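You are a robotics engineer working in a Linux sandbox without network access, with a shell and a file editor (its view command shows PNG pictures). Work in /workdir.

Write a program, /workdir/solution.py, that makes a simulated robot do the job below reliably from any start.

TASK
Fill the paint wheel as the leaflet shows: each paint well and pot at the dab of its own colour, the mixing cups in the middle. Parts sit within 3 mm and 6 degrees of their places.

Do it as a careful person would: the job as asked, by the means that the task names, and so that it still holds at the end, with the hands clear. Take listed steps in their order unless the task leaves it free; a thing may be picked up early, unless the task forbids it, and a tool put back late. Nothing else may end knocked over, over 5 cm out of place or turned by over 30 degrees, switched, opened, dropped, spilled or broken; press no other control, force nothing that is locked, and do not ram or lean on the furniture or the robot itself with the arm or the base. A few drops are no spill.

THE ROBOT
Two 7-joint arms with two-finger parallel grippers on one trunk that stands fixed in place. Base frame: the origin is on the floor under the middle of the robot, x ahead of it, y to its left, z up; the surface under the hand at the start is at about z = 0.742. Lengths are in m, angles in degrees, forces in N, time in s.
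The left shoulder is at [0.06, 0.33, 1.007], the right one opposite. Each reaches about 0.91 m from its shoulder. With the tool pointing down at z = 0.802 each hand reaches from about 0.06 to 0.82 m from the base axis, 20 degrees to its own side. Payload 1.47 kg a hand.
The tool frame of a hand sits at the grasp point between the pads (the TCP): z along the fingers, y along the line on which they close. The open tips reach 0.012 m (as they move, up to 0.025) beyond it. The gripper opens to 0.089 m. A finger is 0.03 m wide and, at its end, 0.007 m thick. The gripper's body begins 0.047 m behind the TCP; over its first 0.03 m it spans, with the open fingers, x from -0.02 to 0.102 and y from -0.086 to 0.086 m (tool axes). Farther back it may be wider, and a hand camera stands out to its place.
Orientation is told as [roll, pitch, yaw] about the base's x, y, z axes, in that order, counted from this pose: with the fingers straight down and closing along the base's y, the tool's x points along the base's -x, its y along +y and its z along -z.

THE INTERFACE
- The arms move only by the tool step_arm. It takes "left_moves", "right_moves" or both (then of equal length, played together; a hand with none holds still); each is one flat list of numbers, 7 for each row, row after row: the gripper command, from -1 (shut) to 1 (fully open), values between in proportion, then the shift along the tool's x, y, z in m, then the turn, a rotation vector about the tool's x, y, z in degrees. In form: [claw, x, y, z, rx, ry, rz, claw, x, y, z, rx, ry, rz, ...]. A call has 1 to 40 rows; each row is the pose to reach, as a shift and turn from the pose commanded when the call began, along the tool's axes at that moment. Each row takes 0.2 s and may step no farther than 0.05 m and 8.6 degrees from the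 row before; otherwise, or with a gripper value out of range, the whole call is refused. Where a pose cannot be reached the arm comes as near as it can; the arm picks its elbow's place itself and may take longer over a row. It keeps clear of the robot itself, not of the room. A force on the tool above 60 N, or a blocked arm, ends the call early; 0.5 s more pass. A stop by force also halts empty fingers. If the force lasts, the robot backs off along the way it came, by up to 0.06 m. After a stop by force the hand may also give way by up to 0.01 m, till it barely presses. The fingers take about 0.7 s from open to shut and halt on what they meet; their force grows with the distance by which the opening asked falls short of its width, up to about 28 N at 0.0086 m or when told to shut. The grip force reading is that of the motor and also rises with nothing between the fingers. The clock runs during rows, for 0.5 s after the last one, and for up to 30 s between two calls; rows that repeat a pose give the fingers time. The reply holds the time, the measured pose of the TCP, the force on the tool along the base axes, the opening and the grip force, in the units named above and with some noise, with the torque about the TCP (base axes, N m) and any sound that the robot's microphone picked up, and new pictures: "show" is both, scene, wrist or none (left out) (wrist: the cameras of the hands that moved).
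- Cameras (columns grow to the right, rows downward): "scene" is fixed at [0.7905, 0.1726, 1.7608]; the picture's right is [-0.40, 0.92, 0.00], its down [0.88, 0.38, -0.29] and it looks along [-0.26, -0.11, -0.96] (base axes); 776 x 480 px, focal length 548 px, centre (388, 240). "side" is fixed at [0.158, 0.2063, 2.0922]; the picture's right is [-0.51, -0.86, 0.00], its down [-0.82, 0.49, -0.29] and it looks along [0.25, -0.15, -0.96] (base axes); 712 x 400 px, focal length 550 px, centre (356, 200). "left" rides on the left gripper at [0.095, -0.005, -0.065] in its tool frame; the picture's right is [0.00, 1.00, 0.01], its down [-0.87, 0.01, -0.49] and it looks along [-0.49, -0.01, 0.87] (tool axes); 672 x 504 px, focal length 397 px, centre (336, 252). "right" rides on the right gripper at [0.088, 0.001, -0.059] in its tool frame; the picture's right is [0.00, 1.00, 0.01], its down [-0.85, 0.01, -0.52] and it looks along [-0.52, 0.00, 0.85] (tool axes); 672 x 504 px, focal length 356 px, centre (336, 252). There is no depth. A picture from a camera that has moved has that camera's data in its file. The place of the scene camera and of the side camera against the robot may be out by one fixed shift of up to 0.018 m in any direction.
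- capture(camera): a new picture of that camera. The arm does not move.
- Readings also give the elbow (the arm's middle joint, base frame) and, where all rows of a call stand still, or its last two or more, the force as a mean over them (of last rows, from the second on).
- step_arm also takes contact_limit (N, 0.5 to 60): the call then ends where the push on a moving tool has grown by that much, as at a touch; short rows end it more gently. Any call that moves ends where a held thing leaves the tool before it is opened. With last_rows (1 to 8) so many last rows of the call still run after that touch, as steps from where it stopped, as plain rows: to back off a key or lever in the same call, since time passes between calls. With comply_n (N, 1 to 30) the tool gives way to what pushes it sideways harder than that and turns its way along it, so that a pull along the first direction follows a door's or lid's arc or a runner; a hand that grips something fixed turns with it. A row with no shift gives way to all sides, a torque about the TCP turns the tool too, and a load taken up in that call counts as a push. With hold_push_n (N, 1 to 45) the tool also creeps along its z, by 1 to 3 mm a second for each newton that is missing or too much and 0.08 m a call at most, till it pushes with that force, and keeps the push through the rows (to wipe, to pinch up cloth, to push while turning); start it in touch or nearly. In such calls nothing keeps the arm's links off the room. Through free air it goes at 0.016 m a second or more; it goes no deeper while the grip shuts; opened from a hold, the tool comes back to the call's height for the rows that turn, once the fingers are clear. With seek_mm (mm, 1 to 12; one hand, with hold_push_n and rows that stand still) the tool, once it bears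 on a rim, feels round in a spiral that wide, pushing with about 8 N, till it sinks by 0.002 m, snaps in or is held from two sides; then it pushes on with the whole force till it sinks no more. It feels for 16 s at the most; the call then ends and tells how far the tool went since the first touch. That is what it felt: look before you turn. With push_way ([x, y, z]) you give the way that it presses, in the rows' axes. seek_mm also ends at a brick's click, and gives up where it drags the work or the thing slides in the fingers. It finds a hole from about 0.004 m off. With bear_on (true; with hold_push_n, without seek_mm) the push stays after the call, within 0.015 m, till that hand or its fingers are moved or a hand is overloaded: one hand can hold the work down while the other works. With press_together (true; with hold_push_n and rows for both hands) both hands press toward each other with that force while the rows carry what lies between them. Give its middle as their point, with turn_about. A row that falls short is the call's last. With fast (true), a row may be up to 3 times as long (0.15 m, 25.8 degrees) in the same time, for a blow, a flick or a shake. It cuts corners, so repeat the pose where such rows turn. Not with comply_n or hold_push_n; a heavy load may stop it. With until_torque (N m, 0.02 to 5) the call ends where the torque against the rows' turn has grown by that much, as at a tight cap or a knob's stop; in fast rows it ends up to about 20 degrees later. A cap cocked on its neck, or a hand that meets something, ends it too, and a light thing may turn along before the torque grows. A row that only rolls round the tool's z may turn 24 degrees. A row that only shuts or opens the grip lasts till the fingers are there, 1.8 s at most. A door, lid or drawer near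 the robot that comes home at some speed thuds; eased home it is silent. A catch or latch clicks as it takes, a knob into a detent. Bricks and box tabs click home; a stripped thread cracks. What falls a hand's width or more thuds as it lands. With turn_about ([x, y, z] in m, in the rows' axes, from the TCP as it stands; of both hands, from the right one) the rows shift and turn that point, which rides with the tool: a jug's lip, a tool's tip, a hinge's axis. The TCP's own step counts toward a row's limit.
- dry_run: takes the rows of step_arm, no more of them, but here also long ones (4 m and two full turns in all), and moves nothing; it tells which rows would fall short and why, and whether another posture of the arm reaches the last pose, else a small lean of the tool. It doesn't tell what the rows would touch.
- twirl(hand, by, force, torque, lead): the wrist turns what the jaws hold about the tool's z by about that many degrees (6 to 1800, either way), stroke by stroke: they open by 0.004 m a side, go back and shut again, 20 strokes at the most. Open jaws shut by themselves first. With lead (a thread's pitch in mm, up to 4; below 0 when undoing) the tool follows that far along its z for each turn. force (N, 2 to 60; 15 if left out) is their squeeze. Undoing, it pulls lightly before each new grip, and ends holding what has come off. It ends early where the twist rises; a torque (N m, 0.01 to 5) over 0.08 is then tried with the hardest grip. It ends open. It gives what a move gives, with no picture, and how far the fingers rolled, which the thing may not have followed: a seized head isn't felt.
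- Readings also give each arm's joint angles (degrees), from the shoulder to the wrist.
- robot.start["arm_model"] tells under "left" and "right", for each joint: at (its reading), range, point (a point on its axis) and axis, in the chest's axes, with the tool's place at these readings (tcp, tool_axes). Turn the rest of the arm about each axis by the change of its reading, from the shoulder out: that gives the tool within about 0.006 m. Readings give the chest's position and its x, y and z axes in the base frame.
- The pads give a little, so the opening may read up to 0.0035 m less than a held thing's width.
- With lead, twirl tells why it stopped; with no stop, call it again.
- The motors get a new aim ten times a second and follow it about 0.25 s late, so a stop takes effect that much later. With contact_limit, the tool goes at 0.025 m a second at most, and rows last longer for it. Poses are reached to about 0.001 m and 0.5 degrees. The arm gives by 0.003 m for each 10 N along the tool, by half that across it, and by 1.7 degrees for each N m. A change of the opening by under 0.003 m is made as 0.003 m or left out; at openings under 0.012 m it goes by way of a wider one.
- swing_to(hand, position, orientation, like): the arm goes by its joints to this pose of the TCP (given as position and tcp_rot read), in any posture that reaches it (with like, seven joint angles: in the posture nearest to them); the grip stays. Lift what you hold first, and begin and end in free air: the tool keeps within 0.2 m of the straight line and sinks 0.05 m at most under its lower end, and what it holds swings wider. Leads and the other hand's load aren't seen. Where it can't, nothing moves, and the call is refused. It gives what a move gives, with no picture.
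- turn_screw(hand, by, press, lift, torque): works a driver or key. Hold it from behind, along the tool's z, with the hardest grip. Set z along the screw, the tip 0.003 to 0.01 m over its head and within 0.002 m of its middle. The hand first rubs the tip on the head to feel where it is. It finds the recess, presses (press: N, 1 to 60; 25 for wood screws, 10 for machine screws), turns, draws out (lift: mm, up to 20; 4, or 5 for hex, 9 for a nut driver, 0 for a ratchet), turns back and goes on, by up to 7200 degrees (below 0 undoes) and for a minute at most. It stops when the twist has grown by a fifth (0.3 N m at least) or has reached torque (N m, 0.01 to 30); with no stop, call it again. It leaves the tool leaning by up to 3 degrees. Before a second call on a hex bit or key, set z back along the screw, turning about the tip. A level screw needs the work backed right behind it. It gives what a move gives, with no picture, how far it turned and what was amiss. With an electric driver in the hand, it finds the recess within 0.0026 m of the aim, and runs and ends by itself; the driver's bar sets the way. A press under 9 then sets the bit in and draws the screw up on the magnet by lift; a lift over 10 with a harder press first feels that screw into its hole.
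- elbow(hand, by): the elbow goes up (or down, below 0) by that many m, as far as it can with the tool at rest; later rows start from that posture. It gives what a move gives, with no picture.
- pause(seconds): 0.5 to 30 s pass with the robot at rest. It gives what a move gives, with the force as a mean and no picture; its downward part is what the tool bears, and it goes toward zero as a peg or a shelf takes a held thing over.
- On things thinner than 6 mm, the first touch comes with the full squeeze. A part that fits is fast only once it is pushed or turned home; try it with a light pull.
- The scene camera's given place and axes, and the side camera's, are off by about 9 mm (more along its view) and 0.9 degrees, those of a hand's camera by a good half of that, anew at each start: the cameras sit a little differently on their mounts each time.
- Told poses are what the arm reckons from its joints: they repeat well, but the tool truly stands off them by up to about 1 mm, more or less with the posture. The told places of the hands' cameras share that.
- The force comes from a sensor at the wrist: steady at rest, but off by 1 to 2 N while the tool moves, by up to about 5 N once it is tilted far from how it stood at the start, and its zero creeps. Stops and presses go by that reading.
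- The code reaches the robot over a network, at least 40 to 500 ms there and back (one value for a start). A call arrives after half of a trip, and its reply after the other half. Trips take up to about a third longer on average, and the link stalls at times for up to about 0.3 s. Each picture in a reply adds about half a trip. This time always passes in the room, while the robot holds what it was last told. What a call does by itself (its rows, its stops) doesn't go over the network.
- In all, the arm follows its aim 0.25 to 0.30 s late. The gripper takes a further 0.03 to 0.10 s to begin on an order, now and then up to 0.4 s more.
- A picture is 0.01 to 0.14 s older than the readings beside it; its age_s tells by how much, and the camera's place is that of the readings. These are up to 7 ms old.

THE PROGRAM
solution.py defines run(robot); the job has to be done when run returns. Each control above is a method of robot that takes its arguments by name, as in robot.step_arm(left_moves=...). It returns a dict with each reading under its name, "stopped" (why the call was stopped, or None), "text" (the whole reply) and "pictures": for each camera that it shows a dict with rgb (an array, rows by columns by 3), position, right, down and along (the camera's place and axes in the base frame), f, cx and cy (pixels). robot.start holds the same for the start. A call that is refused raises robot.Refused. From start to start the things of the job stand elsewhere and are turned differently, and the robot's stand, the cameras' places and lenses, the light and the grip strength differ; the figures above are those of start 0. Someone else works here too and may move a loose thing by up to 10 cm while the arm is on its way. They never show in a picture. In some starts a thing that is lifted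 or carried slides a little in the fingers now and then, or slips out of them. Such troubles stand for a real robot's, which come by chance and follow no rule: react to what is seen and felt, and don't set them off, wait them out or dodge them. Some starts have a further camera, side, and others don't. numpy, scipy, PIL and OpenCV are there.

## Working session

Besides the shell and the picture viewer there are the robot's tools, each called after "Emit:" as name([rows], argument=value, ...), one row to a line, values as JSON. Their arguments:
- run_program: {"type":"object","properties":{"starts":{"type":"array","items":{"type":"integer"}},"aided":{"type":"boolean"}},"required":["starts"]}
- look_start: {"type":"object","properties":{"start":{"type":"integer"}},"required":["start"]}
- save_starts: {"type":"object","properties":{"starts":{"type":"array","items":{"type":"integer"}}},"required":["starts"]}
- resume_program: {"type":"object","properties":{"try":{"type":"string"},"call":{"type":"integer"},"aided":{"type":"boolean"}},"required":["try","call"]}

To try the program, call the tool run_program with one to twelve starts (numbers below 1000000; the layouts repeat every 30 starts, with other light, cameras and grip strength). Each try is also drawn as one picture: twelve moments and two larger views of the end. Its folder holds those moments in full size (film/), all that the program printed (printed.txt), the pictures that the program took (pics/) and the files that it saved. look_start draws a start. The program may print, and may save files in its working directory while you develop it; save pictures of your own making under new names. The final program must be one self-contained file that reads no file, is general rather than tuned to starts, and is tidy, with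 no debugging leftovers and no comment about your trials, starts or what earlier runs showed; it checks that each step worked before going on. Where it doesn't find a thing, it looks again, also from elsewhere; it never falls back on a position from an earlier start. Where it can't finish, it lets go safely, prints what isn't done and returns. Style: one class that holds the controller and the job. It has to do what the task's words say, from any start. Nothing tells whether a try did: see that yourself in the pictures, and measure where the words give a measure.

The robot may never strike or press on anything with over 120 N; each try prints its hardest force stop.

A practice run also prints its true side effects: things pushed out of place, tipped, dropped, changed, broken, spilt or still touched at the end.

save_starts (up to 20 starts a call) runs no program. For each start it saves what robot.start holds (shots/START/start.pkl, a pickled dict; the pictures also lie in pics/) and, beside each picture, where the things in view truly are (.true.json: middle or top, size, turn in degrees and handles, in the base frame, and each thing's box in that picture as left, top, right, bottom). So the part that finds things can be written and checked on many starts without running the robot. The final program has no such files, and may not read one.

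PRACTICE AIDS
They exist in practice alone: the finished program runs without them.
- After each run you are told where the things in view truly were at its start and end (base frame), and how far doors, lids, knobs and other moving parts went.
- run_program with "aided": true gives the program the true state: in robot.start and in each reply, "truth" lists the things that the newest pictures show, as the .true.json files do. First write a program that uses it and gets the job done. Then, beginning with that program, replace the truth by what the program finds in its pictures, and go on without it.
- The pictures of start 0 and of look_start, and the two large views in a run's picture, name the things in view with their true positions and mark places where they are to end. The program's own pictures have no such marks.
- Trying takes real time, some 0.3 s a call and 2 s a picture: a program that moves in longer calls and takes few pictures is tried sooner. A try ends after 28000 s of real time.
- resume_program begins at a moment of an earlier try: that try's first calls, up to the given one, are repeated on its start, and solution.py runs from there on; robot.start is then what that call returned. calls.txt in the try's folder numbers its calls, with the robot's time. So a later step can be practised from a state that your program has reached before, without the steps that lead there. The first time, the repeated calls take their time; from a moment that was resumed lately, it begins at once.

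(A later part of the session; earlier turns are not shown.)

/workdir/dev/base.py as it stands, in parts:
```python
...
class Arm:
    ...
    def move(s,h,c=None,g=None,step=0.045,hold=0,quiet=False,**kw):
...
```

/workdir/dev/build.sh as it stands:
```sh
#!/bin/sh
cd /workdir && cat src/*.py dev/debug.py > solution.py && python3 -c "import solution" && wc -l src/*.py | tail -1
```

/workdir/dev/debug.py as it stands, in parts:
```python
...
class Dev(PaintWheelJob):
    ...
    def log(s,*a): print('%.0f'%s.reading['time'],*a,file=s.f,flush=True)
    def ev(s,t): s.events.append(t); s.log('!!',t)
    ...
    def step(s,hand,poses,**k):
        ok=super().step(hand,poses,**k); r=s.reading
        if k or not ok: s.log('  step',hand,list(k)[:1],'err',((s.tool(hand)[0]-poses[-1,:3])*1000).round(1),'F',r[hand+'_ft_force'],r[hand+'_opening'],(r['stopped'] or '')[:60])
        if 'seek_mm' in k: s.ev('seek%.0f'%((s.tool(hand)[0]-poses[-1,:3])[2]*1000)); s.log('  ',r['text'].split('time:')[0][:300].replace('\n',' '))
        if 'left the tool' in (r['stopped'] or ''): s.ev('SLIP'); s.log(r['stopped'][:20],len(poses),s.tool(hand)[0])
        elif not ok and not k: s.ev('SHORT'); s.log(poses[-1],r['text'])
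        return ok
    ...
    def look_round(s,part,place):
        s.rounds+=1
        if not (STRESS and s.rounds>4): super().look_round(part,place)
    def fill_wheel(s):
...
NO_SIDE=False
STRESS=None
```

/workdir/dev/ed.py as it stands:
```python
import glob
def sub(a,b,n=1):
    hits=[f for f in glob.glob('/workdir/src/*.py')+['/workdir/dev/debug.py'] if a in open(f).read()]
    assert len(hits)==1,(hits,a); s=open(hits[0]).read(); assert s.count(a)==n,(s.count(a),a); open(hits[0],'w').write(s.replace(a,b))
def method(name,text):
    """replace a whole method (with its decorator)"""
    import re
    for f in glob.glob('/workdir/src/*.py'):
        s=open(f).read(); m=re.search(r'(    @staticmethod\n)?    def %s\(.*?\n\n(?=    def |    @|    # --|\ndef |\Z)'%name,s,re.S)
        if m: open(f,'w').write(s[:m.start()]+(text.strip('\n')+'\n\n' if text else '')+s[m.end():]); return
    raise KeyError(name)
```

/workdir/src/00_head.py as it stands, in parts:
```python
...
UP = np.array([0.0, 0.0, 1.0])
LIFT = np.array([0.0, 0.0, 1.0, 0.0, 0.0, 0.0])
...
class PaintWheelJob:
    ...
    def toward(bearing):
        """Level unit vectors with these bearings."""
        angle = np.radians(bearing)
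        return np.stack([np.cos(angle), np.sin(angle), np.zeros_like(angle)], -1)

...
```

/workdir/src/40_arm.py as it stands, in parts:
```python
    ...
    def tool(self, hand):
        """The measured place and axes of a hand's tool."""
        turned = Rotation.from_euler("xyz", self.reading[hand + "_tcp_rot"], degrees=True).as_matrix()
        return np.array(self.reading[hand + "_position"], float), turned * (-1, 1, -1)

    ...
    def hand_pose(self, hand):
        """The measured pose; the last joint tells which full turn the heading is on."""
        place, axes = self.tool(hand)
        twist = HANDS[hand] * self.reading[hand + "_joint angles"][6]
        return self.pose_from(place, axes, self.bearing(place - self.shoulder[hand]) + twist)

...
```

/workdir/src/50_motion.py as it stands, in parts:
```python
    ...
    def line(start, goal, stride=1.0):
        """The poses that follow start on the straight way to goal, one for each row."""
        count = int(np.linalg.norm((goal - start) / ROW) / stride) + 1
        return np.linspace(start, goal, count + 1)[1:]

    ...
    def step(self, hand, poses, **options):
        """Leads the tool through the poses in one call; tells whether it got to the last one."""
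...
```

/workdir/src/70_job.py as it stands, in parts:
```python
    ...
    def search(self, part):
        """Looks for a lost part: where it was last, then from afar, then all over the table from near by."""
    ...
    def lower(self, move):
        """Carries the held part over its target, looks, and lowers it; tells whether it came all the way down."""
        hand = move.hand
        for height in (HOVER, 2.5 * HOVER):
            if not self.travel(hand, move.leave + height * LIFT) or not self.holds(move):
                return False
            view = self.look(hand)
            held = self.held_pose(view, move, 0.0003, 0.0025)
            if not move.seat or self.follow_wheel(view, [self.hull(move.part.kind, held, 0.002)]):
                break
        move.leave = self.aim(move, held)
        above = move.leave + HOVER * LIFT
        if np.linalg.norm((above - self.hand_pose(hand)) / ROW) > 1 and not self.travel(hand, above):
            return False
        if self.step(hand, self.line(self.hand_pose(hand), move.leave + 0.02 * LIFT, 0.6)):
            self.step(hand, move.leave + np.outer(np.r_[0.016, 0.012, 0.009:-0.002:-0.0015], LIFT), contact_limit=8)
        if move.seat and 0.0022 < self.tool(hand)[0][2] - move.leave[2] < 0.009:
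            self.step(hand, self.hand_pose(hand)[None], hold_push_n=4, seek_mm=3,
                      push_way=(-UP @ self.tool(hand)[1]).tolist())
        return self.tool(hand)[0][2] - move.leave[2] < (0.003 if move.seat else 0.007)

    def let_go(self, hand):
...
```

Emit:
run_program(starts=[1020,1022,1024,1026,1027,1029,1030,1031])

```text
start 1020: the program ran to its end; ended at 628 s after 402 calls; force stops 0; side effects: none; picture: runs/022_start1020/film.png
truly, at the start (base frame, m): paint wheel base middle [0.529, 0.074, 0.752], turned 82.0 degrees; lemon yellow paint well middle [0.784, -0.203, 0.751], turned 91.0 degrees; ochre paint well middle [0.683, -0.249, 0.751], turned -76.0 degrees; orange paint well middle [0.679, 0.32, 0.751], turned -149.0 degrees; scarlet paint well middle [0.556, -0.1, 0.751], turned -4.0 degrees; rose paint well middle [0.716, -0.173, 0.751], turned 174.0 degrees; violet paint well middle [0.651, -0.124, 0.751], turned 148.0 degrees; ultramarine paint well middle [0.448, 0.325, 0.751], turned 112.0 degrees; turquoise paint well middle [0.643, 0.26, 0.751], turned -153.0 degrees; sap green paint well middle [0.479, -0.177, 0.751], turned 75.0 degrees; umber paint well middle [0.737, 0.405, 0.751], turned 5.0 degrees; pale grey paint well middle [0.353, 0.377, 0.751], turned 168.0 degrees; lamp black paint well middle [0.498, -0.273, 0.751], turned 164.0 degrees; sky blue gouache pot middle [0.585, 0.318, 0.753], turned -74.0 degrees; mint green gouache pot middle [0.558, -0.288, 0.753], turned -154.0 degrees; crimson gouache pot middle [0.345, 0.281, 0.753], turned -55.0 degrees
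truly, at the end (base frame, m): paint wheel base middle [0.529, 0.074, 0.752], turned 82.0 degrees; lemon yellow paint well middle [0.438, 0.086, 0.763], turned 172.0 degrees; ochre paint well middle [0.456, 0.13, 0.763], turned -37.0 degrees; orange paint well middle [0.495, 0.159, 0.763], turned -68.0 degrees; scarlet paint well middle [0.541, 0.164, 0.763], turned 83.0 degrees; rose paint well middle [0.585, 0.146, 0.763], turned -128.0 degrees; violet paint well middle [0.614, 0.108, 0.763], turned -157.0 degrees; ultramarine paint well middle [0.619, 0.062, 0.763], turned -8.0 degrees; turquoise paint well middle [0.601, 0.019, 0.763], turned 142.0 degrees; sap green paint well middle [0.563, -0.01, 0.763], turned 112.0 degrees; umber paint well middle [0.517, -0.016, 0.763], turned -98.0 degrees; pale grey paint well middle [0.473, 0.002, 0.763], turned -128.0 degrees; lamp black paint well middle [0.445, 0.04, 0.763], turned -157.0 degrees; sky blue gouache pot middle [0.438, 0.194, 0.765], turned -97.0 degrees; mint green gouache pot middle [0.409, -0.017, 0.765], turned -116.0 degrees; crimson gouache pot middle [0.62, -0.046, 0.765], turned -34.0 degrees
The paint wheel is filled.
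seek-4; moved sap green; seek-3 cpu 30

start 1022: the program ran to its end; ended at 845 s after 486 calls; force stops 0; side effects: none; picture: runs/022_start1022/film.png
truly, at the start (base frame, m): paint wheel base middle [0.687, 0.067, 0.749], turned -65.0 degrees; lemon yellow paint well middle [0.885, -0.151, 0.748], turned 135.0 degrees; ochre paint well middle [0.716, -0.162, 0.748], turned -6.0 degrees; orange paint well middle [0.782, -0.108, 0.748], turned 116.0 degrees; scarlet paint well middle [0.917, -0.217, 0.748], turned -35.0 degrees; rose paint well middle [0.381, 0.088, 0.748], turned -111.0 degrees; violet paint well middle [0.489, -0.118, 0.748], turned 11.0 degrees; ultramarine paint well middle [0.513, 0.18, 0.748], turned -98.0 degrees; turquoise paint well middle [0.646, -0.286, 0.748], turned 111.0 degrees; sap green paint well middle [0.529, 0.272, 0.748], turned 176.0 degrees; umber paint well middle [0.683, -0.214, 0.748], turned 65.0 degrees; pale grey paint well middle [0.416, 0.134, 0.748], turned 176.0 degrees; lamp black paint well middle [0.724, 0.286, 0.748], turned -107.0 degrees; sky blue gouache pot middle [0.607, 0.373, 0.75], turned -26.0 degrees; mint green gouache pot middle [0.654, 0.302, 0.75], turned -44.0 degrees; crimson gouache pot middle [0.783, 0.292, 0.75], turned -101.0 degrees
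truly, at the end (base frame, m): paint wheel base middle [0.674, 0.056, 0.749], turned -64.0 degrees; lemon yellow paint well middle [0.75, 0.092, 0.759], turned -155.0 degrees; ochre paint well middle [0.758, 0.05, 0.759], turned 175.0 degrees; orange paint well middle [0.744, 0.009, 0.759], turned 146.0 degrees; scarlet paint well middle [0.711, -0.019, 0.759], turned -64.0 degrees; rose paint well middle [0.668, -0.028, 0.759], turned -94.0 degrees; violet paint well middle [0.627, -0.014, 0.759], turned 56.0 degrees; ultramarine paint well middle [0.599, 0.019, 0.759], turned -154.0 degrees; turquoise paint well middle [0.591, 0.062, 0.759], turned 176.0 degrees; sap green paint well middle [0.605, 0.103, 0.759], turned -34.0 degrees; umber paint well middle [0.638, 0.131, 0.759], turned 116.0 degrees; pale grey paint well middle [0.681, 0.14, 0.759], turned -94.0 degrees; lamp black paint well middle [0.721, 0.125, 0.759], turned -124.0 degrees; sky blue gouache pot middle [0.805, 0.01, 0.761], turned 0.0 degrees; mint green gouache pot middle [0.719, 0.186, 0.761], turned -64.0 degrees; crimson gouache pot middle [0.544, 0.102, 0.761], turned -151.0 degrees
The paint wheel is filled.
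noplan scarlet; cap [ 0.81  -0.295  0.223]; shifted [ 0.06  -0.099]; seek-3; stage ochr t0; stage lemo t0; seek-3; wheelmoved; seek-3; wheelmoved; seek-3; seek-4; seek-4; seek-4; nowheel; cap [ 0.872 -0.392  0.223]; shifted [-0.062  0.097] cpu 40

start 1024: the program ran to its end; ended at 656 s after 411 calls; force stops 0; side effects: none; picture: runs/022_start1024/film.png
truly, at the start (base frame, m): paint wheel base middle [0.676, 0.022, 0.751], turned -85.0 degrees; lemon yellow paint well middle [0.826, 0.313, 0.751], turned 19.0 degrees; ochre paint well middle [0.565, -0.387, 0.751], turned 135.0 degrees; orange paint well middle [0.678, 0.317, 0.751], turned -82.0 degrees; scarlet paint well middle [0.519, 0.212, 0.751], turned 168.0 degrees; rose paint well middle [0.663, -0.205, 0.751], turned -115.0 degrees; violet paint well middle [0.46, 0.316, 0.751], turned 106.0 degrees; ultramarine paint well middle [0.494, -0.194, 0.751], turned 69.0 degrees; turquoise paint well middle [0.756, -0.225, 0.751], turned 143.0 degrees; sap green paint well middle [0.611, 0.306, 0.751], turned -113.0 degrees; umber paint well middle [0.654, 0.205, 0.751], turned 178.0 degrees; pale grey paint well middle [0.735, 0.249, 0.751], turned -33.0 degrees; lamp black paint well middle [0.72, -0.364, 0.751], turned -143.0 degrees; sky blue gouache pot middle [0.496, -0.087, 0.752], turned -118.0 degrees; mint green gouache pot middle [0.869, 0.382, 0.752], turned -174.0 degrees; crimson gouache pot middle [0.689, 0.38, 0.752], turned -155.0 degrees
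truly, at the end (base frame, m): paint wheel base middle [0.676, 0.022, 0.751], turned -85.0 degrees; lemon yellow paint well middle [0.772, 0.031, 0.763], turned 5.0 degrees; ochre paint well middle [0.763, -0.018, 0.763], turned 155.0 degrees; orange paint well middle [0.732, -0.056, 0.763], turned -56.0 degrees; scarlet paint well middle [0.685, -0.074, 0.763], turned -85.0 degrees; rose paint well middle [0.636, -0.064, 0.763], turned -115.0 degrees; violet paint well middle [0.598, -0.033, 0.763], turned 35.0 degrees; ultramarine paint well middle [0.581, 0.014, 0.763], turned -175.0 degrees; turquoise paint well middle [0.589, 0.062, 0.763], turned 155.0 degrees; sap green paint well middle [0.621, 0.101, 0.763], turned -55.0 degrees; umber paint well middle [0.668, 0.118, 0.763], turned -85.0 degrees; pale grey paint well middle [0.716, 0.109, 0.763], turned -115.0 degrees; lamp black paint well middle [0.755, 0.078, 0.763], turned 35.0 degrees; sky blue gouache pot middle [0.798, -0.079, 0.765], turned -68.0 degrees; mint green gouache pot middle [0.778, 0.144, 0.765], turned -168.0 degrees; crimson gouache pot middle [0.554, 0.123, 0.765], turned -179.0 degrees
The paint wheel is filled.
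stage lamp t0; seek-4 cpu 32

start 1026: the program ran to its end; ended at 769 s after 444 calls; force stops 0; side effects: none; picture: runs/022_start1026/film.png
truly, at the start (base frame, m): paint wheel base middle [0.602, -0.032, 0.742], turned 73.0 degrees; lemon yellow paint well middle [0.764, -0.369, 0.742], turned -107.0 degrees; ochre paint well middle [0.775, 0.114, 0.742], turned -76.0 degrees; orange paint well middle [0.439, -0.209, 0.742], turned 133.0 degrees; scarlet paint well middle [0.711, 0.139, 0.742], turned -97.0 degrees; rose paint well middle [0.492, -0.246, 0.742], turned -59.0 degrees; violet paint well middle [0.786, -0.157, 0.742], turned 78.0 degrees; ultramarine paint well middle [0.83, 0.036, 0.742], turned 28.0 degrees; turquoise paint well middle [0.696, 0.279, 0.742], turned 95.0 degrees; sap green paint well middle [0.745, 0.236, 0.742], turned 87.0 degrees; umber paint well middle [0.84, 0.205, 0.742], turned -153.0 degrees; pale grey paint well middle [0.669, 0.23, 0.742], turned 155.0 degrees; lamp black paint well middle [0.619, 0.265, 0.742], turned 35.0 degrees; sky blue gouache pot middle [0.635, -0.215, 0.743], turned 97.0 degrees; mint green gouache pot middle [0.789, -0.259, 0.743], turned 21.0 degrees; crimson gouache pot middle [0.556, -0.244, 0.743], turned -11.0 degrees
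truly, at the end (base frame, m): paint wheel base middle [0.599, -0.031, 0.742], turned 73.0 degrees; lemon yellow paint well middle [0.514, -0.006, 0.754], turned -17.0 degrees; ochre paint well middle [0.538, 0.034, 0.754], turned 133.0 degrees; orange paint well middle [0.578, 0.055, 0.754], turned 103.0 degrees; scarlet paint well middle [0.625, 0.054, 0.754], turned -107.0 degrees; rose paint well middle [0.664, 0.029, 0.754], turned 43.0 degrees; violet paint well middle [0.685, -0.011, 0.754], turned -167.0 degrees; ultramarine paint well middle [0.684, -0.057, 0.754], turned -17.0 degrees; turquoise paint well middle [0.659, -0.096, 0.754], turned 133.0 degrees; sap green paint well middle [0.619, -0.117, 0.754], turned 103.0 degrees; umber paint well middle [0.573, -0.116, 0.754], turned 73.0 degrees; pale grey paint well middle [0.534, -0.092, 0.754], turned 43.0 degrees; lamp black paint well middle [0.512, -0.051, 0.754], turned 13.0 degrees; sky blue gouache pot middle [0.53, 0.098, 0.755], turned 155.0 degrees; mint green gouache pot middle [0.47, -0.1, 0.755], turned 123.0 degrees; crimson gouache pot middle [0.668, -0.16, 0.755], turned -13.0 degrees
The paint wheel is filled.
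seek-2; wheelmoved; wheelmoved; seek0; NOTSEATED; notfound; found z34 t0; seek-3 cpu 34

start 1027: the program ran to its end; ended at 709 s after 434 calls; force stops 0; side effects: none; picture: runs/022_start1027/film.png
truly, at the start (base frame, m): paint wheel base middle [0.671, 0.075, 0.748], turned -105.0 degrees; lemon yellow paint well middle [0.629, 0.362, 0.747], turned 0.0 degrees; ochre paint well middle [0.666, 0.268, 0.747], turned -93.0 degrees; orange paint well middle [0.738, -0.245, 0.747], turned -27.0 degrees; scarlet paint well middle [0.615, 0.43, 0.747], turned 81.0 degrees; rose paint well middle [0.697, 0.367, 0.747], turned -25.0 degrees; violet paint well middle [0.456, -0.133, 0.747], turned -96.0 degrees; ultramarine paint well middle [0.577, -0.294, 0.747], turned 33.0 degrees; turquoise paint well middle [0.706, -0.17, 0.747], turned -78.0 degrees; sap green paint well middle [0.561, -0.132, 0.747], turned 99.0 degrees; umber paint well middle [0.646, -0.113, 0.747], turned 34.0 degrees; pale grey paint well middle [0.82, -0.329, 0.747], turned 140.0 degrees; lamp black paint well middle [0.564, 0.289, 0.747], turned -87.0 degrees; sky blue gouache pot middle [0.784, 0.335, 0.749], turned 174.0 degrees; mint green gouache pot middle [0.657, -0.185, 0.749], turned 148.0 degrees; crimson gouache pot middle [0.792, 0.255, 0.749], turned -143.0 degrees
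truly, at the end (base frame, m): paint wheel base middle [0.67, 0.075, 0.748], turned -105.0 degrees; lemon yellow paint well middle [0.759, 0.05, 0.76], turned -15.0 degrees; ochre paint well middle [0.734, 0.008, 0.76], turned -45.0 degrees; orange paint well middle [0.693, -0.015, 0.76], turned 105.0 degrees; scarlet paint well middle [0.645, -0.015, 0.76], turned 75.0 degrees; rose paint well middle [0.604, 0.009, 0.76], turned -136.0 degrees; violet paint well middle [0.58, 0.051, 0.76], turned -166.0 degrees; ultramarine paint well middle [0.58, 0.1, 0.76], turned 164.0 degrees; turquoise paint well middle [0.605, 0.14, 0.76], turned -45.0 degrees; sap green paint well middle [0.647, 0.164, 0.76], turned 104.0 degrees; umber paint well middle [0.695, 0.163, 0.76], turned 75.0 degrees; pale grey paint well middle [0.735, 0.139, 0.76], turned -136.0 degrees; lamp black paint well middle [0.759, 0.097, 0.76], turned 15.0 degrees; sky blue gouache pot middle [0.744, -0.058, 0.761], turned 144.0 degrees; mint green gouache pot middle [0.803, 0.149, 0.761], turned 177.0 degrees; crimson gouache pot middle [0.594, 0.207, 0.761], turned 172.0 degrees
The paint wheel is filled.
notake orange; found z19 t1; seek-4; seek-4; seek-4 cpu 34

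start 1029: the program ran to its end; ended at 619 s after 395 calls; force stops 0; side effects: none; picture: runs/022_start1029/film.png
truly, at the start (base frame, m): paint wheel base middle [0.616, -0.048, 0.758], turned -97.0 degrees; lemon yellow paint well middle [0.549, 0.234, 0.757], turned -14.0 degrees; ochre paint well middle [0.706, 0.211, 0.757], turned 13.0 degrees; orange paint well middle [0.392, -0.284, 0.757], turned 91.0 degrees; scarlet paint well middle [0.696, -0.283, 0.757], turned -102.0 degrees; rose paint well middle [0.576, 0.301, 0.757], turned -148.0 degrees; violet paint well middle [0.761, 0.145, 0.757], turned -8.0 degrees; ultramarine paint well middle [0.463, 0.049, 0.757], turned 5.0 degrees; turquoise paint well middle [0.512, -0.5, 0.757], turned -166.0 degrees; sap green paint well middle [0.651, -0.242, 0.757], turned 56.0 degrees; umber paint well middle [0.645, 0.153, 0.757], turned 58.0 degrees; pale grey paint well middle [0.704, -0.374, 0.757], turned -129.0 degrees; lamp black paint well middle [0.409, -0.191, 0.757], turned -173.0 degrees; sky blue gouache pot middle [0.483, -0.201, 0.759], turned -126.0 degrees; mint green gouache pot middle [0.5, -0.274, 0.759], turned -124.0 degrees; crimson gouache pot middle [0.576, 0.184, 0.759], turned -19.0 degrees
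truly, at the end (base frame, m): paint wheel base middle [0.614, -0.047, 0.758], turned -98.0 degrees; lemon yellow paint well middle [0.697, -0.059, 0.769], turned -8.0 degrees; ochre paint well middle [0.68, -0.098, 0.769], turned -38.0 degrees; orange paint well middle [0.646, -0.124, 0.769], turned 112.0 degrees; scarlet paint well middle [0.603, -0.13, 0.769], turned -98.0 degrees; rose paint well middle [0.562, -0.114, 0.769], turned -128.0 degrees; violet paint well middle [0.536, -0.079, 0.769], turned -158.0 degrees; ultramarine paint well middle [0.531, -0.035, 0.769], turned -7.0 degrees; turquoise paint well middle [0.547, 0.005, 0.769], turned 142.0 degrees; sap green paint well middle [0.582, 0.031, 0.769], turned 112.0 degrees; umber paint well middle [0.625, 0.036, 0.769], turned 82.0 degrees; pale grey paint well middle [0.665, 0.02, 0.769], turned -127.0 degrees; lamp black paint well middle [0.692, -0.015, 0.769], turned -158.0 degrees; sky blue gouache pot middle [0.698, -0.157, 0.77], turned -118.0 degrees; mint green gouache pot middle [0.725, 0.037, 0.77], turned -162.0 degrees; crimson gouache pot middle [0.529, 0.063, 0.77], turned -41.0 degrees
The paint wheel is filled.
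seek-3; seek-3; wheelmoved; seek-3 cpu 30

start 1030: the program ran to its end; ended at 778 s after 434 calls; force stops 0; side effects: none; picture: runs/022_start1030/film.png
truly, at the start (base frame, m): paint wheel base middle [0.647, -0.023, 0.74], turned -103.0 degrees; lemon yellow paint well middle [0.461, -0.163, 0.74], turned -10.0 degrees; ochre paint well middle [0.714, 0.355, 0.74], turned 92.0 degrees; orange paint well middle [0.694, 0.262, 0.74], turned 109.0 degrees; scarlet paint well middle [0.55, -0.258, 0.74], turned 120.0 degrees; rose paint well middle [0.797, 0.256, 0.74], turned -77.0 degrees; violet paint well middle [0.691, -0.26, 0.74], turned -7.0 degrees; ultramarine paint well middle [0.372, -0.357, 0.74], turned 134.0 degrees; turquoise paint well middle [0.709, 0.189, 0.74], turned -92.0 degrees; sap green paint well middle [0.56, -0.387, 0.74], turned -34.0 degrees; umber paint well middle [0.654, -0.357, 0.74], turned -143.0 degrees; pale grey paint well middle [0.523, 0.295, 0.74], turned 150.0 degrees; lamp black paint well middle [0.786, 0.159, 0.74], turned -53.0 degrees; sky blue gouache pot middle [0.736, -0.309, 0.741], turned 88.0 degrees; mint green gouache pot middle [0.753, -0.24, 0.741], turned -105.0 degrees; crimson gouache pot middle [0.86, 0.196, 0.741], turned -71.0 degrees
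truly, at the end (base frame, m): paint wheel base middle [0.647, -0.023, 0.74], turned -103.0 degrees; lemon yellow paint well middle [0.74, -0.045, 0.753], turned 167.0 degrees; ochre paint well middle [0.717, -0.088, 0.753], turned 137.0 degrees; orange paint well middle [0.676, -0.115, 0.753], turned 107.0 degrees; scarlet paint well middle [0.625, -0.116, 0.753], turned 78.0 degrees; rose paint well middle [0.582, -0.094, 0.753], turned -134.0 degrees; violet paint well middle [0.556, -0.051, 0.753], turned 17.0 degrees; ultramarine paint well middle [0.553, -0.002, 0.753], turned 166.0 degrees; turquoise paint well middle [0.577, 0.042, 0.753], turned -43.0 degrees; sap green paint well middle [0.618, 0.069, 0.753], turned -73.0 degrees; umber paint well middle [0.669, 0.07, 0.753], turned -103.0 degrees; pale grey paint well middle [0.712, 0.048, 0.753], turned 46.0 degrees; lamp black paint well middle [0.738, 0.005, 0.753], turned 17.0 degrees; sky blue gouache pot middle [0.732, -0.157, 0.754], turned 135.0 degrees; mint green gouache pot middle [0.78, 0.061, 0.754], turned -44.0 degrees; crimson gouache pot middle [0.562, 0.111, 0.754], turned -145.0 degrees
The paint wheel is filled.
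stage ochr t0; SLIP; NOTSEATED; found z20 t0; slid7; seek-1; NOTSEATED; found z33 t0; slid3; nowheel cpu 40

start 1031: the program ran to its end; ended at 675 s after 400 calls; force stops 0; side effects: none; picture: runs/022_start1031/film.png
truly, at the start (base frame, m): paint wheel base middle [0.678, -0.049, 0.75], turned -80.0 degrees; lemon yellow paint well middle [0.868, -0.231, 0.75], turned -158.0 degrees; ochre paint well middle [0.647, 0.316, 0.75], turned 81.0 degrees; orange paint well middle [0.623, 0.204, 0.75], turned 2.0 degrees; scarlet paint well middle [0.741, 0.195, 0.75], turned 111.0 degrees; rose paint well middle [0.412, 0.057, 0.75], turned 137.0 degrees; violet paint well middle [0.563, -0.313, 0.75], turned -13.0 degrees; ultramarine paint well middle [0.428, 0.268, 0.75], turned 84.0 degrees; turquoise paint well middle [0.62, 0.259, 0.75], turned 166.0 degrees; sap green paint well middle [0.48, -0.467, 0.75], turned -94.0 degrees; umber paint well middle [0.563, -0.372, 0.75], turned -104.0 degrees; pale grey paint well middle [0.717, -0.316, 0.75], turned -46.0 degrees; lamp black paint well middle [0.739, -0.25, 0.75], turned 106.0 degrees; sky blue gouache pot middle [0.825, -0.406, 0.751], turned 30.0 degrees; mint green gouache pot middle [0.724, 0.276, 0.751], turned 58.0 degrees; crimson gouache pot middle [0.645, -0.24, 0.751], turned -44.0 degrees
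truly, at the end (base frame, m): paint wheel base middle [0.678, -0.049, 0.75], turned -80.0 degrees; lemon yellow paint well middle [0.773, -0.032, 0.762], turned -169.0 degrees; ochre paint well middle [0.769, -0.081, 0.762], turned -19.0 degrees; orange paint well middle [0.74, -0.123, 0.762], turned -49.0 degrees; scarlet paint well middle [0.695, -0.144, 0.762], turned 101.0 degrees; rose paint well middle [0.646, -0.14, 0.762], turned 71.0 degrees; violet paint well middle [0.605, -0.112, 0.762], turned -140.0 degrees; ultramarine paint well middle [0.583, -0.067, 0.762], turned 11.0 degrees; turquoise paint well middle [0.587, -0.017, 0.762], turned 160.0 degrees; sap green paint well middle [0.616, 0.024, 0.762], turned -50.0 degrees; umber paint well middle [0.661, 0.045, 0.762], turned -80.0 degrees; pale grey paint well middle [0.71, 0.042, 0.762], turned 70.0 degrees; lamp black paint well middle [0.751, 0.014, 0.762], turned -140.0 degrees; sky blue gouache pot middle [0.81, -0.139, 0.764], turned 41.0 degrees; mint green gouache pot middle [0.768, 0.081, 0.764], turned 38.0 degrees; crimson gouache pot middle [0.547, 0.041, 0.764], turned -18.0 degrees
The paint wheel is filled.
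seek-4 cpu 29
```

```bash
cd /workdir; rm -rf src_v4; cp -r src src_v4; cd dev; cat > e7.py <<'EOF'
from ed import *
sub('''        if self.step(hand, self.line(self.hand_pose(hand), move.leave + 0.02 * LIFT, 0.6)):
            self.step(hand, move.leave + np.outer(np.r_[0.016, 0.012, 0.009:-0.002:-0.0015], LIFT), contact_limit=8)
        if move.seat and 0.0022 < self.tool(hand)[0][2] - move.leave[2] < 0.009:
            self.step(hand, self.hand_pose(hand)[None], hold_push_n=4, seek_mm=3,
                      push_way=(-UP @ self.tool(hand)[1]).tolist())
        return self.tool(hand)[0][2] - move.leave[2] < (0.003 if move.seat else 0.007)
''','''        unloaded = self.reading[hand + "_ft_force"][2]
        if self.step(hand, self.line(self.hand_pose(hand), move.leave + 0.02 * LIFT, 0.6)):
            self.step(hand, move.leave + np.outer(np.r_[0.016, 0.012, 0.009:-0.002:-0.0015], LIFT), contact_limit=8)
        for radius in (0.001, 0.002, 0.003):
            if move.seat and 0.002 < self.tool(hand)[0][2] - move.leave[2] < 0.009:
                self.wriggle(hand, radius, max(unloaded + 4, 1))
        return self.tool(hand)[0][2] - move.leave[2] < (0.003 if move.seat else 0.007)

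    def wriggle(self, hand, radius, force):
        """Circles once under a light downward push, so that a part caught on a seat's wall slips in."""
        poses = np.array([self.hand_pose(hand)] * 16)
        poses[2:-2, :3] += radius * self.toward(np.arange(12) * 36.0)
        self.step(hand, poses, hold_push_n=force, push_way=(-UP @ self.tool(hand)[1]).tolist())
''')
sub('''if 'seek_mm' in k: s.ev('seek%.0f'%((s.tool(hand)[0]-poses[-1,:3])[2]*1000)); s.log('  ',r['text'].split('time:')[0][:300].replace('\\n',' '))''',
'''if 'push_way' in k: s.ev('w%.0f:%.0f'%(np.ptp(poses[:,0])*500,(s.tool(hand)[0]-poses[-1,:3])[2]*1000))''')
EOF
python3 e7.py; ./build.sh; head -c 600 ../runs/022_start1022/printed.txt
```

```text
 1664 total
The paint wheel is filled.
noplan scarlet; cap [ 0.81  -0.295  0.223]; shifted [ 0.06  -0.099]; seek-3; stage ochr t0; stage lemo t0; seek-3; wheelmoved; seek-3; wheelmoved; seek-3; seek-4; seek-4; seek-4; nowheel; cap [ 0.872 -0.392  0.223]; shifted [-0.062  0.097] cpu 40
```

Emit:
run_program(starts=[1022,1026,1027,26], aided=true)

```text
start 1022: the program ran to its end; ended at 785 s after 482 calls; force stops 0; side effects: none; picture: runs/023_start1022/film.png
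truly, at the start (base frame, m): paint wheel base middle [0.687, 0.067, 0.749], turned -65.0 degrees; lemon yellow paint well middle [0.885, -0.151, 0.748], turned 135.0 degrees; ochre paint well middle [0.716, -0.162, 0.748], turned -6.0 degrees; orange paint well middle [0.782, -0.108, 0.748], turned 116.0 degrees; scarlet paint well middle [0.917, -0.217, 0.748], turned -35.0 degrees; rose paint well middle [0.381, 0.088, 0.748], turned -111.0 degrees; violet paint well middle [0.489, -0.118, 0.748], turned 11.0 degrees; ultramarine paint well middle [0.513, 0.18, 0.748], turned -98.0 degrees; turquoise paint well middle [0.646, -0.286, 0.748], turned 111.0 degrees; sap green paint well middle [0.529, 0.272, 0.748], turned 176.0 degrees; umber paint well middle [0.683, -0.214, 0.748], turned 65.0 degrees; pale grey paint well middle [0.416, 0.134, 0.748], turned 176.0 degrees; lamp black paint well middle [0.724, 0.286, 0.748], turned -107.0 degrees; sky blue gouache pot middle [0.607, 0.373, 0.75], turned -26.0 degrees; mint green gouache pot middle [0.654, 0.302, 0.75], turned -44.0 degrees; crimson gouache pot middle [0.783, 0.292, 0.75], turned -101.0 degrees
truly, at the end (base frame, m): paint wheel base middle [0.687, 0.067, 0.749], turned -65.0 degrees; lemon yellow paint well middle [0.763, 0.102, 0.759], turned -155.0 degrees; ochre paint well middle [0.771, 0.06, 0.759], turned -5.0 degrees; orange paint well middle [0.755, 0.019, 0.759], turned 145.0 degrees; scarlet paint well middle [0.722, -0.009, 0.759], turned -65.0 degrees; rose paint well middle [0.679, -0.017, 0.759], turned -95.0 degrees; violet paint well middle [0.639, -0.001, 0.759], turned 55.0 degrees; ultramarine paint well middle [0.61, 0.032, 0.759], turned -155.0 degrees; turquoise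 paint well middle [0.603, 0.074, 0.759], turned 175.0 degrees; sap green paint well middle [0.618, 0.115, 0.759], turned -35.0 degrees; umber paint well middle [0.652, 0.143, 0.759], turned 115.0 degrees; pale grey paint well middle [0.694, 0.151, 0.759], turned -95.0 degrees; lamp black paint well middle [0.735, 0.135, 0.759], turned -125.0 degrees; sky blue gouache pot middle [0.817, 0.019, 0.761], turned -1.0 degrees; mint green gouache pot middle [0.734, 0.197, 0.761], turned -50.0 degrees; crimson gouache pot middle [0.557, 0.114, 0.761], turned -152.0 degrees
The paint wheel is filled.
noplan scarlet; cap [ 0.809 -0.296  0.225]; shifted [ 0.06 -0.1 ]; w1:-3; w2:0; w3:-0; stage ochr t0; stage lemo t0; w1:-5; w1:-3; w1:-3; nowheel; cap [ 0.872 -0.398  0.223]; shifted [-0.062  0.102] cpu 40

start 1026: the program ran to its end; ended at 697 s after 413 calls; force stops 0; side effects: none; picture: runs/023_start1026/film.png
truly, at the start (base frame, m): paint wheel base middle [0.602, -0.032, 0.742], turned 73.0 degrees; lemon yellow paint well middle [0.764, -0.369, 0.742], turned -107.0 degrees; ochre paint well middle [0.775, 0.114, 0.742], turned -76.0 degrees; orange paint well middle [0.439, -0.209, 0.742], turned 133.0 degrees; scarlet paint well middle [0.711, 0.139, 0.742], turned -97.0 degrees; rose paint well middle [0.492, -0.246, 0.742], turned -59.0 degrees; violet paint well middle [0.786, -0.157, 0.742], turned 78.0 degrees; ultramarine paint well middle [0.83, 0.036, 0.742], turned 28.0 degrees; turquoise paint well middle [0.696, 0.279, 0.742], turned 95.0 degrees; sap green paint well middle [0.745, 0.236, 0.742], turned 87.0 degrees; umber paint well middle [0.84, 0.205, 0.742], turned -153.0 degrees; pale grey paint well middle [0.669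, 0.23, 0.742], turned 155.0 degrees; lamp black paint well middle [0.619, 0.265, 0.742], turned 35.0 degrees; sky blue gouache pot middle [0.635, -0.215, 0.743], turned 97.0 degrees; mint green gouache pot middle [0.789, -0.259, 0.743], turned 21.0 degrees; crimson gouache pot middle [0.556, -0.244, 0.743], turned -11.0 degrees
truly, at the end (base frame, m): paint wheel base middle [0.601, -0.032, 0.742], turned 73.0 degrees; lemon yellow paint well middle [0.516, -0.006, 0.754], turned -16.0 degrees; ochre paint well middle [0.539, 0.032, 0.754], turned 133.0 degrees; orange paint well middle [0.581, 0.054, 0.754], turned 104.0 degrees; scarlet paint well middle [0.627, 0.052, 0.754], turned -107.0 degrees; rose paint well middle [0.665, 0.029, 0.754], turned 43.0 degrees; violet paint well middle [0.687, -0.012, 0.754], turned -167.0 degrees; ultramarine paint well middle [0.686, -0.058, 0.754], turned -17.0 degrees; turquoise paint well middle [0.662, -0.097, 0.754], turned 133.0 degrees; sap green paint well middle [0.621, -0.119, 0.754], turned 103.0 degrees; umber paint well middle [0.576, -0.117, 0.754], turned 73.0 degrees; pale grey paint well middle [0.536, -0.094, 0.754], turned 43.0 degrees; lamp black paint well middle [0.514, -0.053, 0.754], turned 13.0 degrees; sky blue gouache pot middle [0.531, 0.097, 0.755], turned 155.0 degrees; mint green gouache pot middle [0.471, -0.102, 0.755], turned 139.0 degrees; crimson gouache pot middle [0.67, -0.162, 0.755], turned -13.0 degrees
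The paint wheel is filled.
w1:0; w2:0; w3:0; w1:0; w2:-0; w3:0 cpu 29

start 1027: the program ran to its end; ended at 652 s after 409 calls; force stops 0; side effects: none; picture: runs/023_start1027/film.png
truly, at the start (base frame, m): paint wheel base middle [0.671, 0.075, 0.748], turned -105.0 degrees; lemon yellow paint well middle [0.629, 0.362, 0.747], turned 0.0 degrees; ochre paint well middle [0.666, 0.268, 0.747], turned -93.0 degrees; orange paint well middle [0.738, -0.245, 0.747], turned -27.0 degrees; scarlet paint well middle [0.615, 0.43, 0.747], turned 81.0 degrees; rose paint well middle [0.697, 0.367, 0.747], turned -25.0 degrees; violet paint well middle [0.456, -0.133, 0.747], turned -96.0 degrees; ultramarine paint well middle [0.577, -0.294, 0.747], turned 33.0 degrees; turquoise paint well middle [0.706, -0.17, 0.747], turned -78.0 degrees; sap green paint well middle [0.561, -0.132, 0.747], turned 99.0 degrees; umber paint well middle [0.646, -0.113, 0.747], turned 34.0 degrees; pale grey paint well middle [0.82, -0.329, 0.747], turned 140.0 degrees; lamp black paint well middle [0.564, 0.289, 0.747], turned -87.0 degrees; sky blue gouache pot middle [0.784, 0.335, 0.749], turned 174.0 degrees; mint green gouache pot middle [0.657, -0.185, 0.749], turned 148.0 degrees; crimson gouache pot middle [0.792, 0.255, 0.749], turned -143.0 degrees
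truly, at the end (base frame, m): paint wheel base middle [0.671, 0.075, 0.748], turned -105.0 degrees; lemon yellow paint well middle [0.76, 0.05, 0.76], turned -16.0 degrees; ochre paint well middle [0.736, 0.009, 0.76], turned -46.0 degrees; orange paint well middle [0.694, -0.015, 0.76], turned -75.0 degrees; scarlet paint well middle [0.647, -0.015, 0.76], turned 75.0 degrees; rose paint well middle [0.605, 0.01, 0.76], turned -136.0 degrees; violet paint well middle [0.581, 0.051, 0.76], turned -166.0 degrees; ultramarine paint well middle [0.582, 0.099, 0.76], turned 165.0 degrees; turquoise paint well middle [0.606, 0.141, 0.76], turned -46.0 degrees; sap green paint well middle [0.648, 0.164, 0.76], turned 105.0 degrees; umber paint well middle [0.695, 0.163, 0.76], turned 75.0 degrees; pale grey paint well middle [0.737, 0.139, 0.76], turned -135.0 degrees; lamp black paint well middle [0.761, 0.098, 0.76], turned 14.0 degrees; sky blue gouache pot middle [0.747, -0.058, 0.761], turned 144.0 degrees; mint green gouache pot middle [0.804, 0.15, 0.761], turned 178.0 degrees; crimson gouache pot middle [0.596, 0.207, 0.761], turned 172.0 degrees
The paint wheel is filled.
w1:-4 cpu 29

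start 26: the program ran to its end; ended at 664 s after 421 calls; force stops 0; side effects: none; picture: runs/023_start26/film.png
truly, at the start (base frame, m): paint wheel base middle [0.678, -0.036, 0.742], turned -93.0 degrees; lemon yellow paint well middle [0.708, 0.183, 0.741], turned 4.0 degrees; ochre paint well middle [0.576, -0.293, 0.741], turned 160.0 degrees; orange paint well middle [0.66, 0.276, 0.741], turned 99.0 degrees; scarlet paint well middle [0.563, 0.227, 0.741], turned -133.0 degrees; rose paint well middle [0.523, 0.131, 0.741], turned 120.0 degrees; violet paint well middle [0.452, -0.406, 0.741], turned -37.0 degrees; ultramarine paint well middle [0.524, -0.451, 0.741], turned 93.0 degrees; turquoise paint well middle [0.454, -0.292, 0.741], turned -80.0 degrees; sap green paint well middle [0.774, 0.322, 0.741], turned -156.0 degrees; umber paint well middle [0.666, -0.268, 0.741], turned 47.0 degrees; pale grey paint well middle [0.638, 0.198, 0.741], turned 91.0 degrees; lamp black paint well middle [0.8, 0.162, 0.741], turned -134.0 degrees; sky blue gouache pot middle [0.634, -0.228, 0.743], turned -79.0 degrees; mint green gouache pot middle [0.735, -0.21, 0.743], turned -114.0 degrees; crimson gouache pot middle [0.783, -0.378, 0.743], turned -82.0 degrees
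truly, at the end (base frame, m): paint wheel base middle [0.677, -0.035, 0.742], turned -92.0 degrees; lemon yellow paint well middle [0.763, -0.038, 0.753], turned -2.0 degrees; ochre paint well middle [0.749, -0.081, 0.753], turned 148.0 degrees; orange paint well middle [0.717, -0.11, 0.753], turned 118.0 degrees; scarlet paint well middle [0.674, -0.12, 0.753], turned 88.0 degrees; rose paint well middle [0.631, -0.107, 0.753], turned 58.0 degrees; violet paint well middle [0.601, -0.074, 0.753], turned -152.0 degrees; ultramarine paint well middle [0.591, -0.032, 0.753], turned 178.0 degrees; turquoise paint well middle [0.605, 0.011, 0.753], turned -32.0 degrees; sap green paint well middle [0.637, 0.041, 0.753], turned -63.0 degrees; umber paint well middle [0.681, 0.051, 0.753], turned 88.0 degrees; pale grey paint well middle [0.723, 0.038, 0.753], turned 58.0 degrees; lamp black paint well middle [0.753, 0.005, 0.753], turned -152.0 degrees; sky blue gouache pot middle [0.773, -0.139, 0.754], turned -36.0 degrees; mint green gouache pot middle [0.781, 0.062, 0.754], turned -127.0 degrees; crimson gouache pot middle [0.581, 0.07, 0.754], turned -40.0 degrees
The paint wheel is filled.
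slid5; slid3; SLIP; NOTSEATED; found z18 t1; nowheel; w1:-3 cpu 35
```

```bash
cd /workdir/runs; grep -B11 -A9 "!! w1" 023_start1026/log.txt | grep -v look | cut -c1-190; grep stock 023_start1026/log.txt | cut -c1-100; python3 - <<'EOF'
import glob,re,numpy as np
for f in sorted(glob.glob('02[23]*/log.txt')):
    L=open(f).read().split('\n'); z=[]
    for i,l in enumerate(L):
        if "['contact_limit']" in l and ('wheel' in L[i-1]): z.append(float(re.search(r'err \[([^\]]*)\]',l).group(1).split()[2])-1.5)
    print(f[:13],' '.join('%.1f'%x for x in z))
EOF
```

```text
252 plan turquoise left cost 1.1 seat [  0.695   0.281   0.769   1.112 -13.957 -85.446] [  0.663  -0.097   0.779   9.584 -10.205 -46.799] w 0.0298 room 0.0114 0.0064 0.1s
264   step left ['contact_limit'] err [-0.4 -0.1 -0.8] F [0.0, 0.4, -0.2] 0.0455 
267   jaws 0.0218 0.0296 25.1 [0.1, 0.4, -0.2]
267   held q0.66 best 0.82 [0.1 0.3 0. ] [0. 0. 0.]
272   held q0.73 best 0.88 [ 0.2 -0.  -0.7] [0. 0. 0.]
272   wheel q0.97 n96 [-0.5  1.3  0.4] [-0.    0.02  0.08]
276   step left ['contact_limit'] err [ 0.4 -0.1  3.5] F [-2.1, 1.6, 4.2] 0.0296 
280   step left ['hold_push_n'] err [ 0.2 -0.2  0. ] F [1.1, -0.9, 2.6] 0.0296 
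280 !! w1:0
284   step left ['hold_push_n'] err [-0.1  0.1  0. ] F [1.0, -1.4, 3.0] 0.0296 
284 !! w2:0
288   step left ['hold_push_n'] err [-0.1 -0.1  0.1] F [-0.2, 0.0, 2.6] 0.0296 
288 !! w3:0
289   jaws 0.0388 0.0383 0.1 [-0.3, -0.3, 0.4]
291   wheel q0.99 n132 [-0.2  0.   0.3] [-0.01  0.04 -0.04]
291   sits turquoise True q1.00 [ 0.1 -0.1  0.4] 0.3
291 plan ultramarine right cost 4.9 seat [ 0.823  0.032  0.77  35.374 18.663 27.821] [  0.68   -0.055   0.782  38.3   -11.537 -16.764] w 0.0298 room 0.0351 0.0041 0.1s
--
496 plan sand right cost 1.4 seat [ 0.605 -0.33   0.769  9.901  9.897 44.989] [ 0.731  0.039  0.779 12.328  6.636 28.292] w 0.0337 room 0.0293 0.0080 0.1s
508   step right ['contact_limit'] err [ 0.4  0.5 -0.6] F [-0.1, 0.3, -0.2] 0.0496 
510   jaws 0.0257 0.0331 24.6 [0.1, 0.3, -0.2]
510   held q0.47 best 0.52 [0.2 0.1 0. ] [0. 0. 0.]
515   held q0.42 best 0.44 [ 0.1  0.1 -0.5] [0. 0. 0.]
515   wheel q0.77 n23 [-0.1 -1.8  0.3] [ 0.01 -0.01 -0.15]
519   step right ['contact_limit'] err [-0.1 -0.2  4.4] F [0.9, 0.1, 5.1] 0.0331 
523   step right ['hold_push_n'] err [0.  0.1 0. ] F [2.3, 0.9, 2.2] 0.0331 
523 !! w1:0
527   step right ['hold_push_n'] err [ 0.1 -0.1 -0.1] F [2.3, 1.4, 2.0] 0.0331 
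527 !! w2:-0
531   step right ['hold_push_n'] err [-0.5  0.1  0. ] F [0.8, 0.3, 2.6] 0.0331 
531 !! w3:0
532   jaws 0.0427 0.042 0.1 [-0.1, 0.3, -0.5]
534   wheel q0.91 n52 [-1.3 -0.8  0.3] [ 0.01 -0.02  0.31]
534   sits sand True q0.97 [0.3 0.  0.9] 0.9
534 plan crimson right cost 0.7 seat [ 0.555 -0.244  0.764 -0.011 -0.012 14.793] [ 0.671 -0.163  0.776  0.     0.    13.447] w 0.0337 room 0.0287 0.0078 0.1s
134 stock [ 0.602 -0.032  0.742] 73.24885230889429 0.7302752053008738 0.9922661725239744 19 [(array(
022_start1020 -0.3 -0.3 0.0 -0.8 0.8 0.2 0.9 2.8 -0.1 0.1 0.1 0.2 0.8 -0.2 3.3 -0.2 0.1 0.8 -0.3
022_start1022 3.6 0.0 0.2 0.3 2.9 0.1 -0.1 3.5 3.4 -0.3 -0.4 0.6 4.5 4.6 3.9 0.1 0.0 -0.1 0.1
022_start1024 -1.2 0.7 -0.2 -0.2 -0.1 -0.1 0.8 -0.2 -1.5 -0.3 0.1 -0.1 0.2 3.7 -0.1 -0.7 0.0 0.1 2.1
022_start1026 3.5 1.9 1.2 0.6 0.9 -0.4 1.1 2.0 0.9 0.7 0.9 2.1 2.3 4.2 0.8 1.0 0.7 1.4 -0.1
022_start1027 0.1 3.7 0.3 -0.6 -1.0 -0.5 -0.2 0.3 0.9 -0.3 -0.3 0.0 -0.1 3.9 -0.1 2.2 0.8 -0.9 0.2
022_start1029 0.4 0.2 1.0 -0.5 0.8 -0.5 0.2 0.2 -0.4 0.4 0.5 0.2 3.8 3.3 0.4 3.7 -0.1 0.0 -0.8
022_start1030 1.4 0.5 0.3 0.2 -0.3 0.7 -0.2 -0.2 1.4 -0.2 0.3 3.6 0.2 -0.8 -1.6 0.0 -0.1 -0.1 -0.1
022_start1031 -0.2 -0.8 0.4 0.2 -0.1 0.1 0.3 0.0 -0.1 -1.0 0.1 -0.8 -0.3 3.5 0.7 -0.6 0.3 -0.2 0.5
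023_start1022 5.8 0.8 0.0 -0.4 0.7 1.2 0.8 1.0 4.8 1.1 2.7 1.2 1.6 3.4 1.6 0.7 1.0 1.1 0.5
023_start1026 1.7 1.8 0.1 0.6 2.0 -0.4 1.2 1.0 0.5 0.8 0.0 1.2 2.9 1.5 -0.2 1.1 0.7 1.0 0.3
023_start1027 0.5 -0.2 0.7 0.4 0.2 0.0 0.3 0.3 4.3 -0.6 -0.1 -0.1 0.0 0.1 -1.1 0.1 0.3 -0.2 -0.5
023_start26/l -0.3 0.0 0.7 -0.3 -0.3 0.6 0.4 -0.3 -1.1 1.5 -0.8 -0.9 0.8 0.5 2.8 1.2 1.0 0.1 -0.6
```

```bash
cd /workdir/dev; sed -i 's/^STRESS=None/STRESS=((0,0),(.05,.1),.8)/; s/s.rounds>4/s.rounds>12/' debug.py; ./build.sh
```

```text
 1664 total
```

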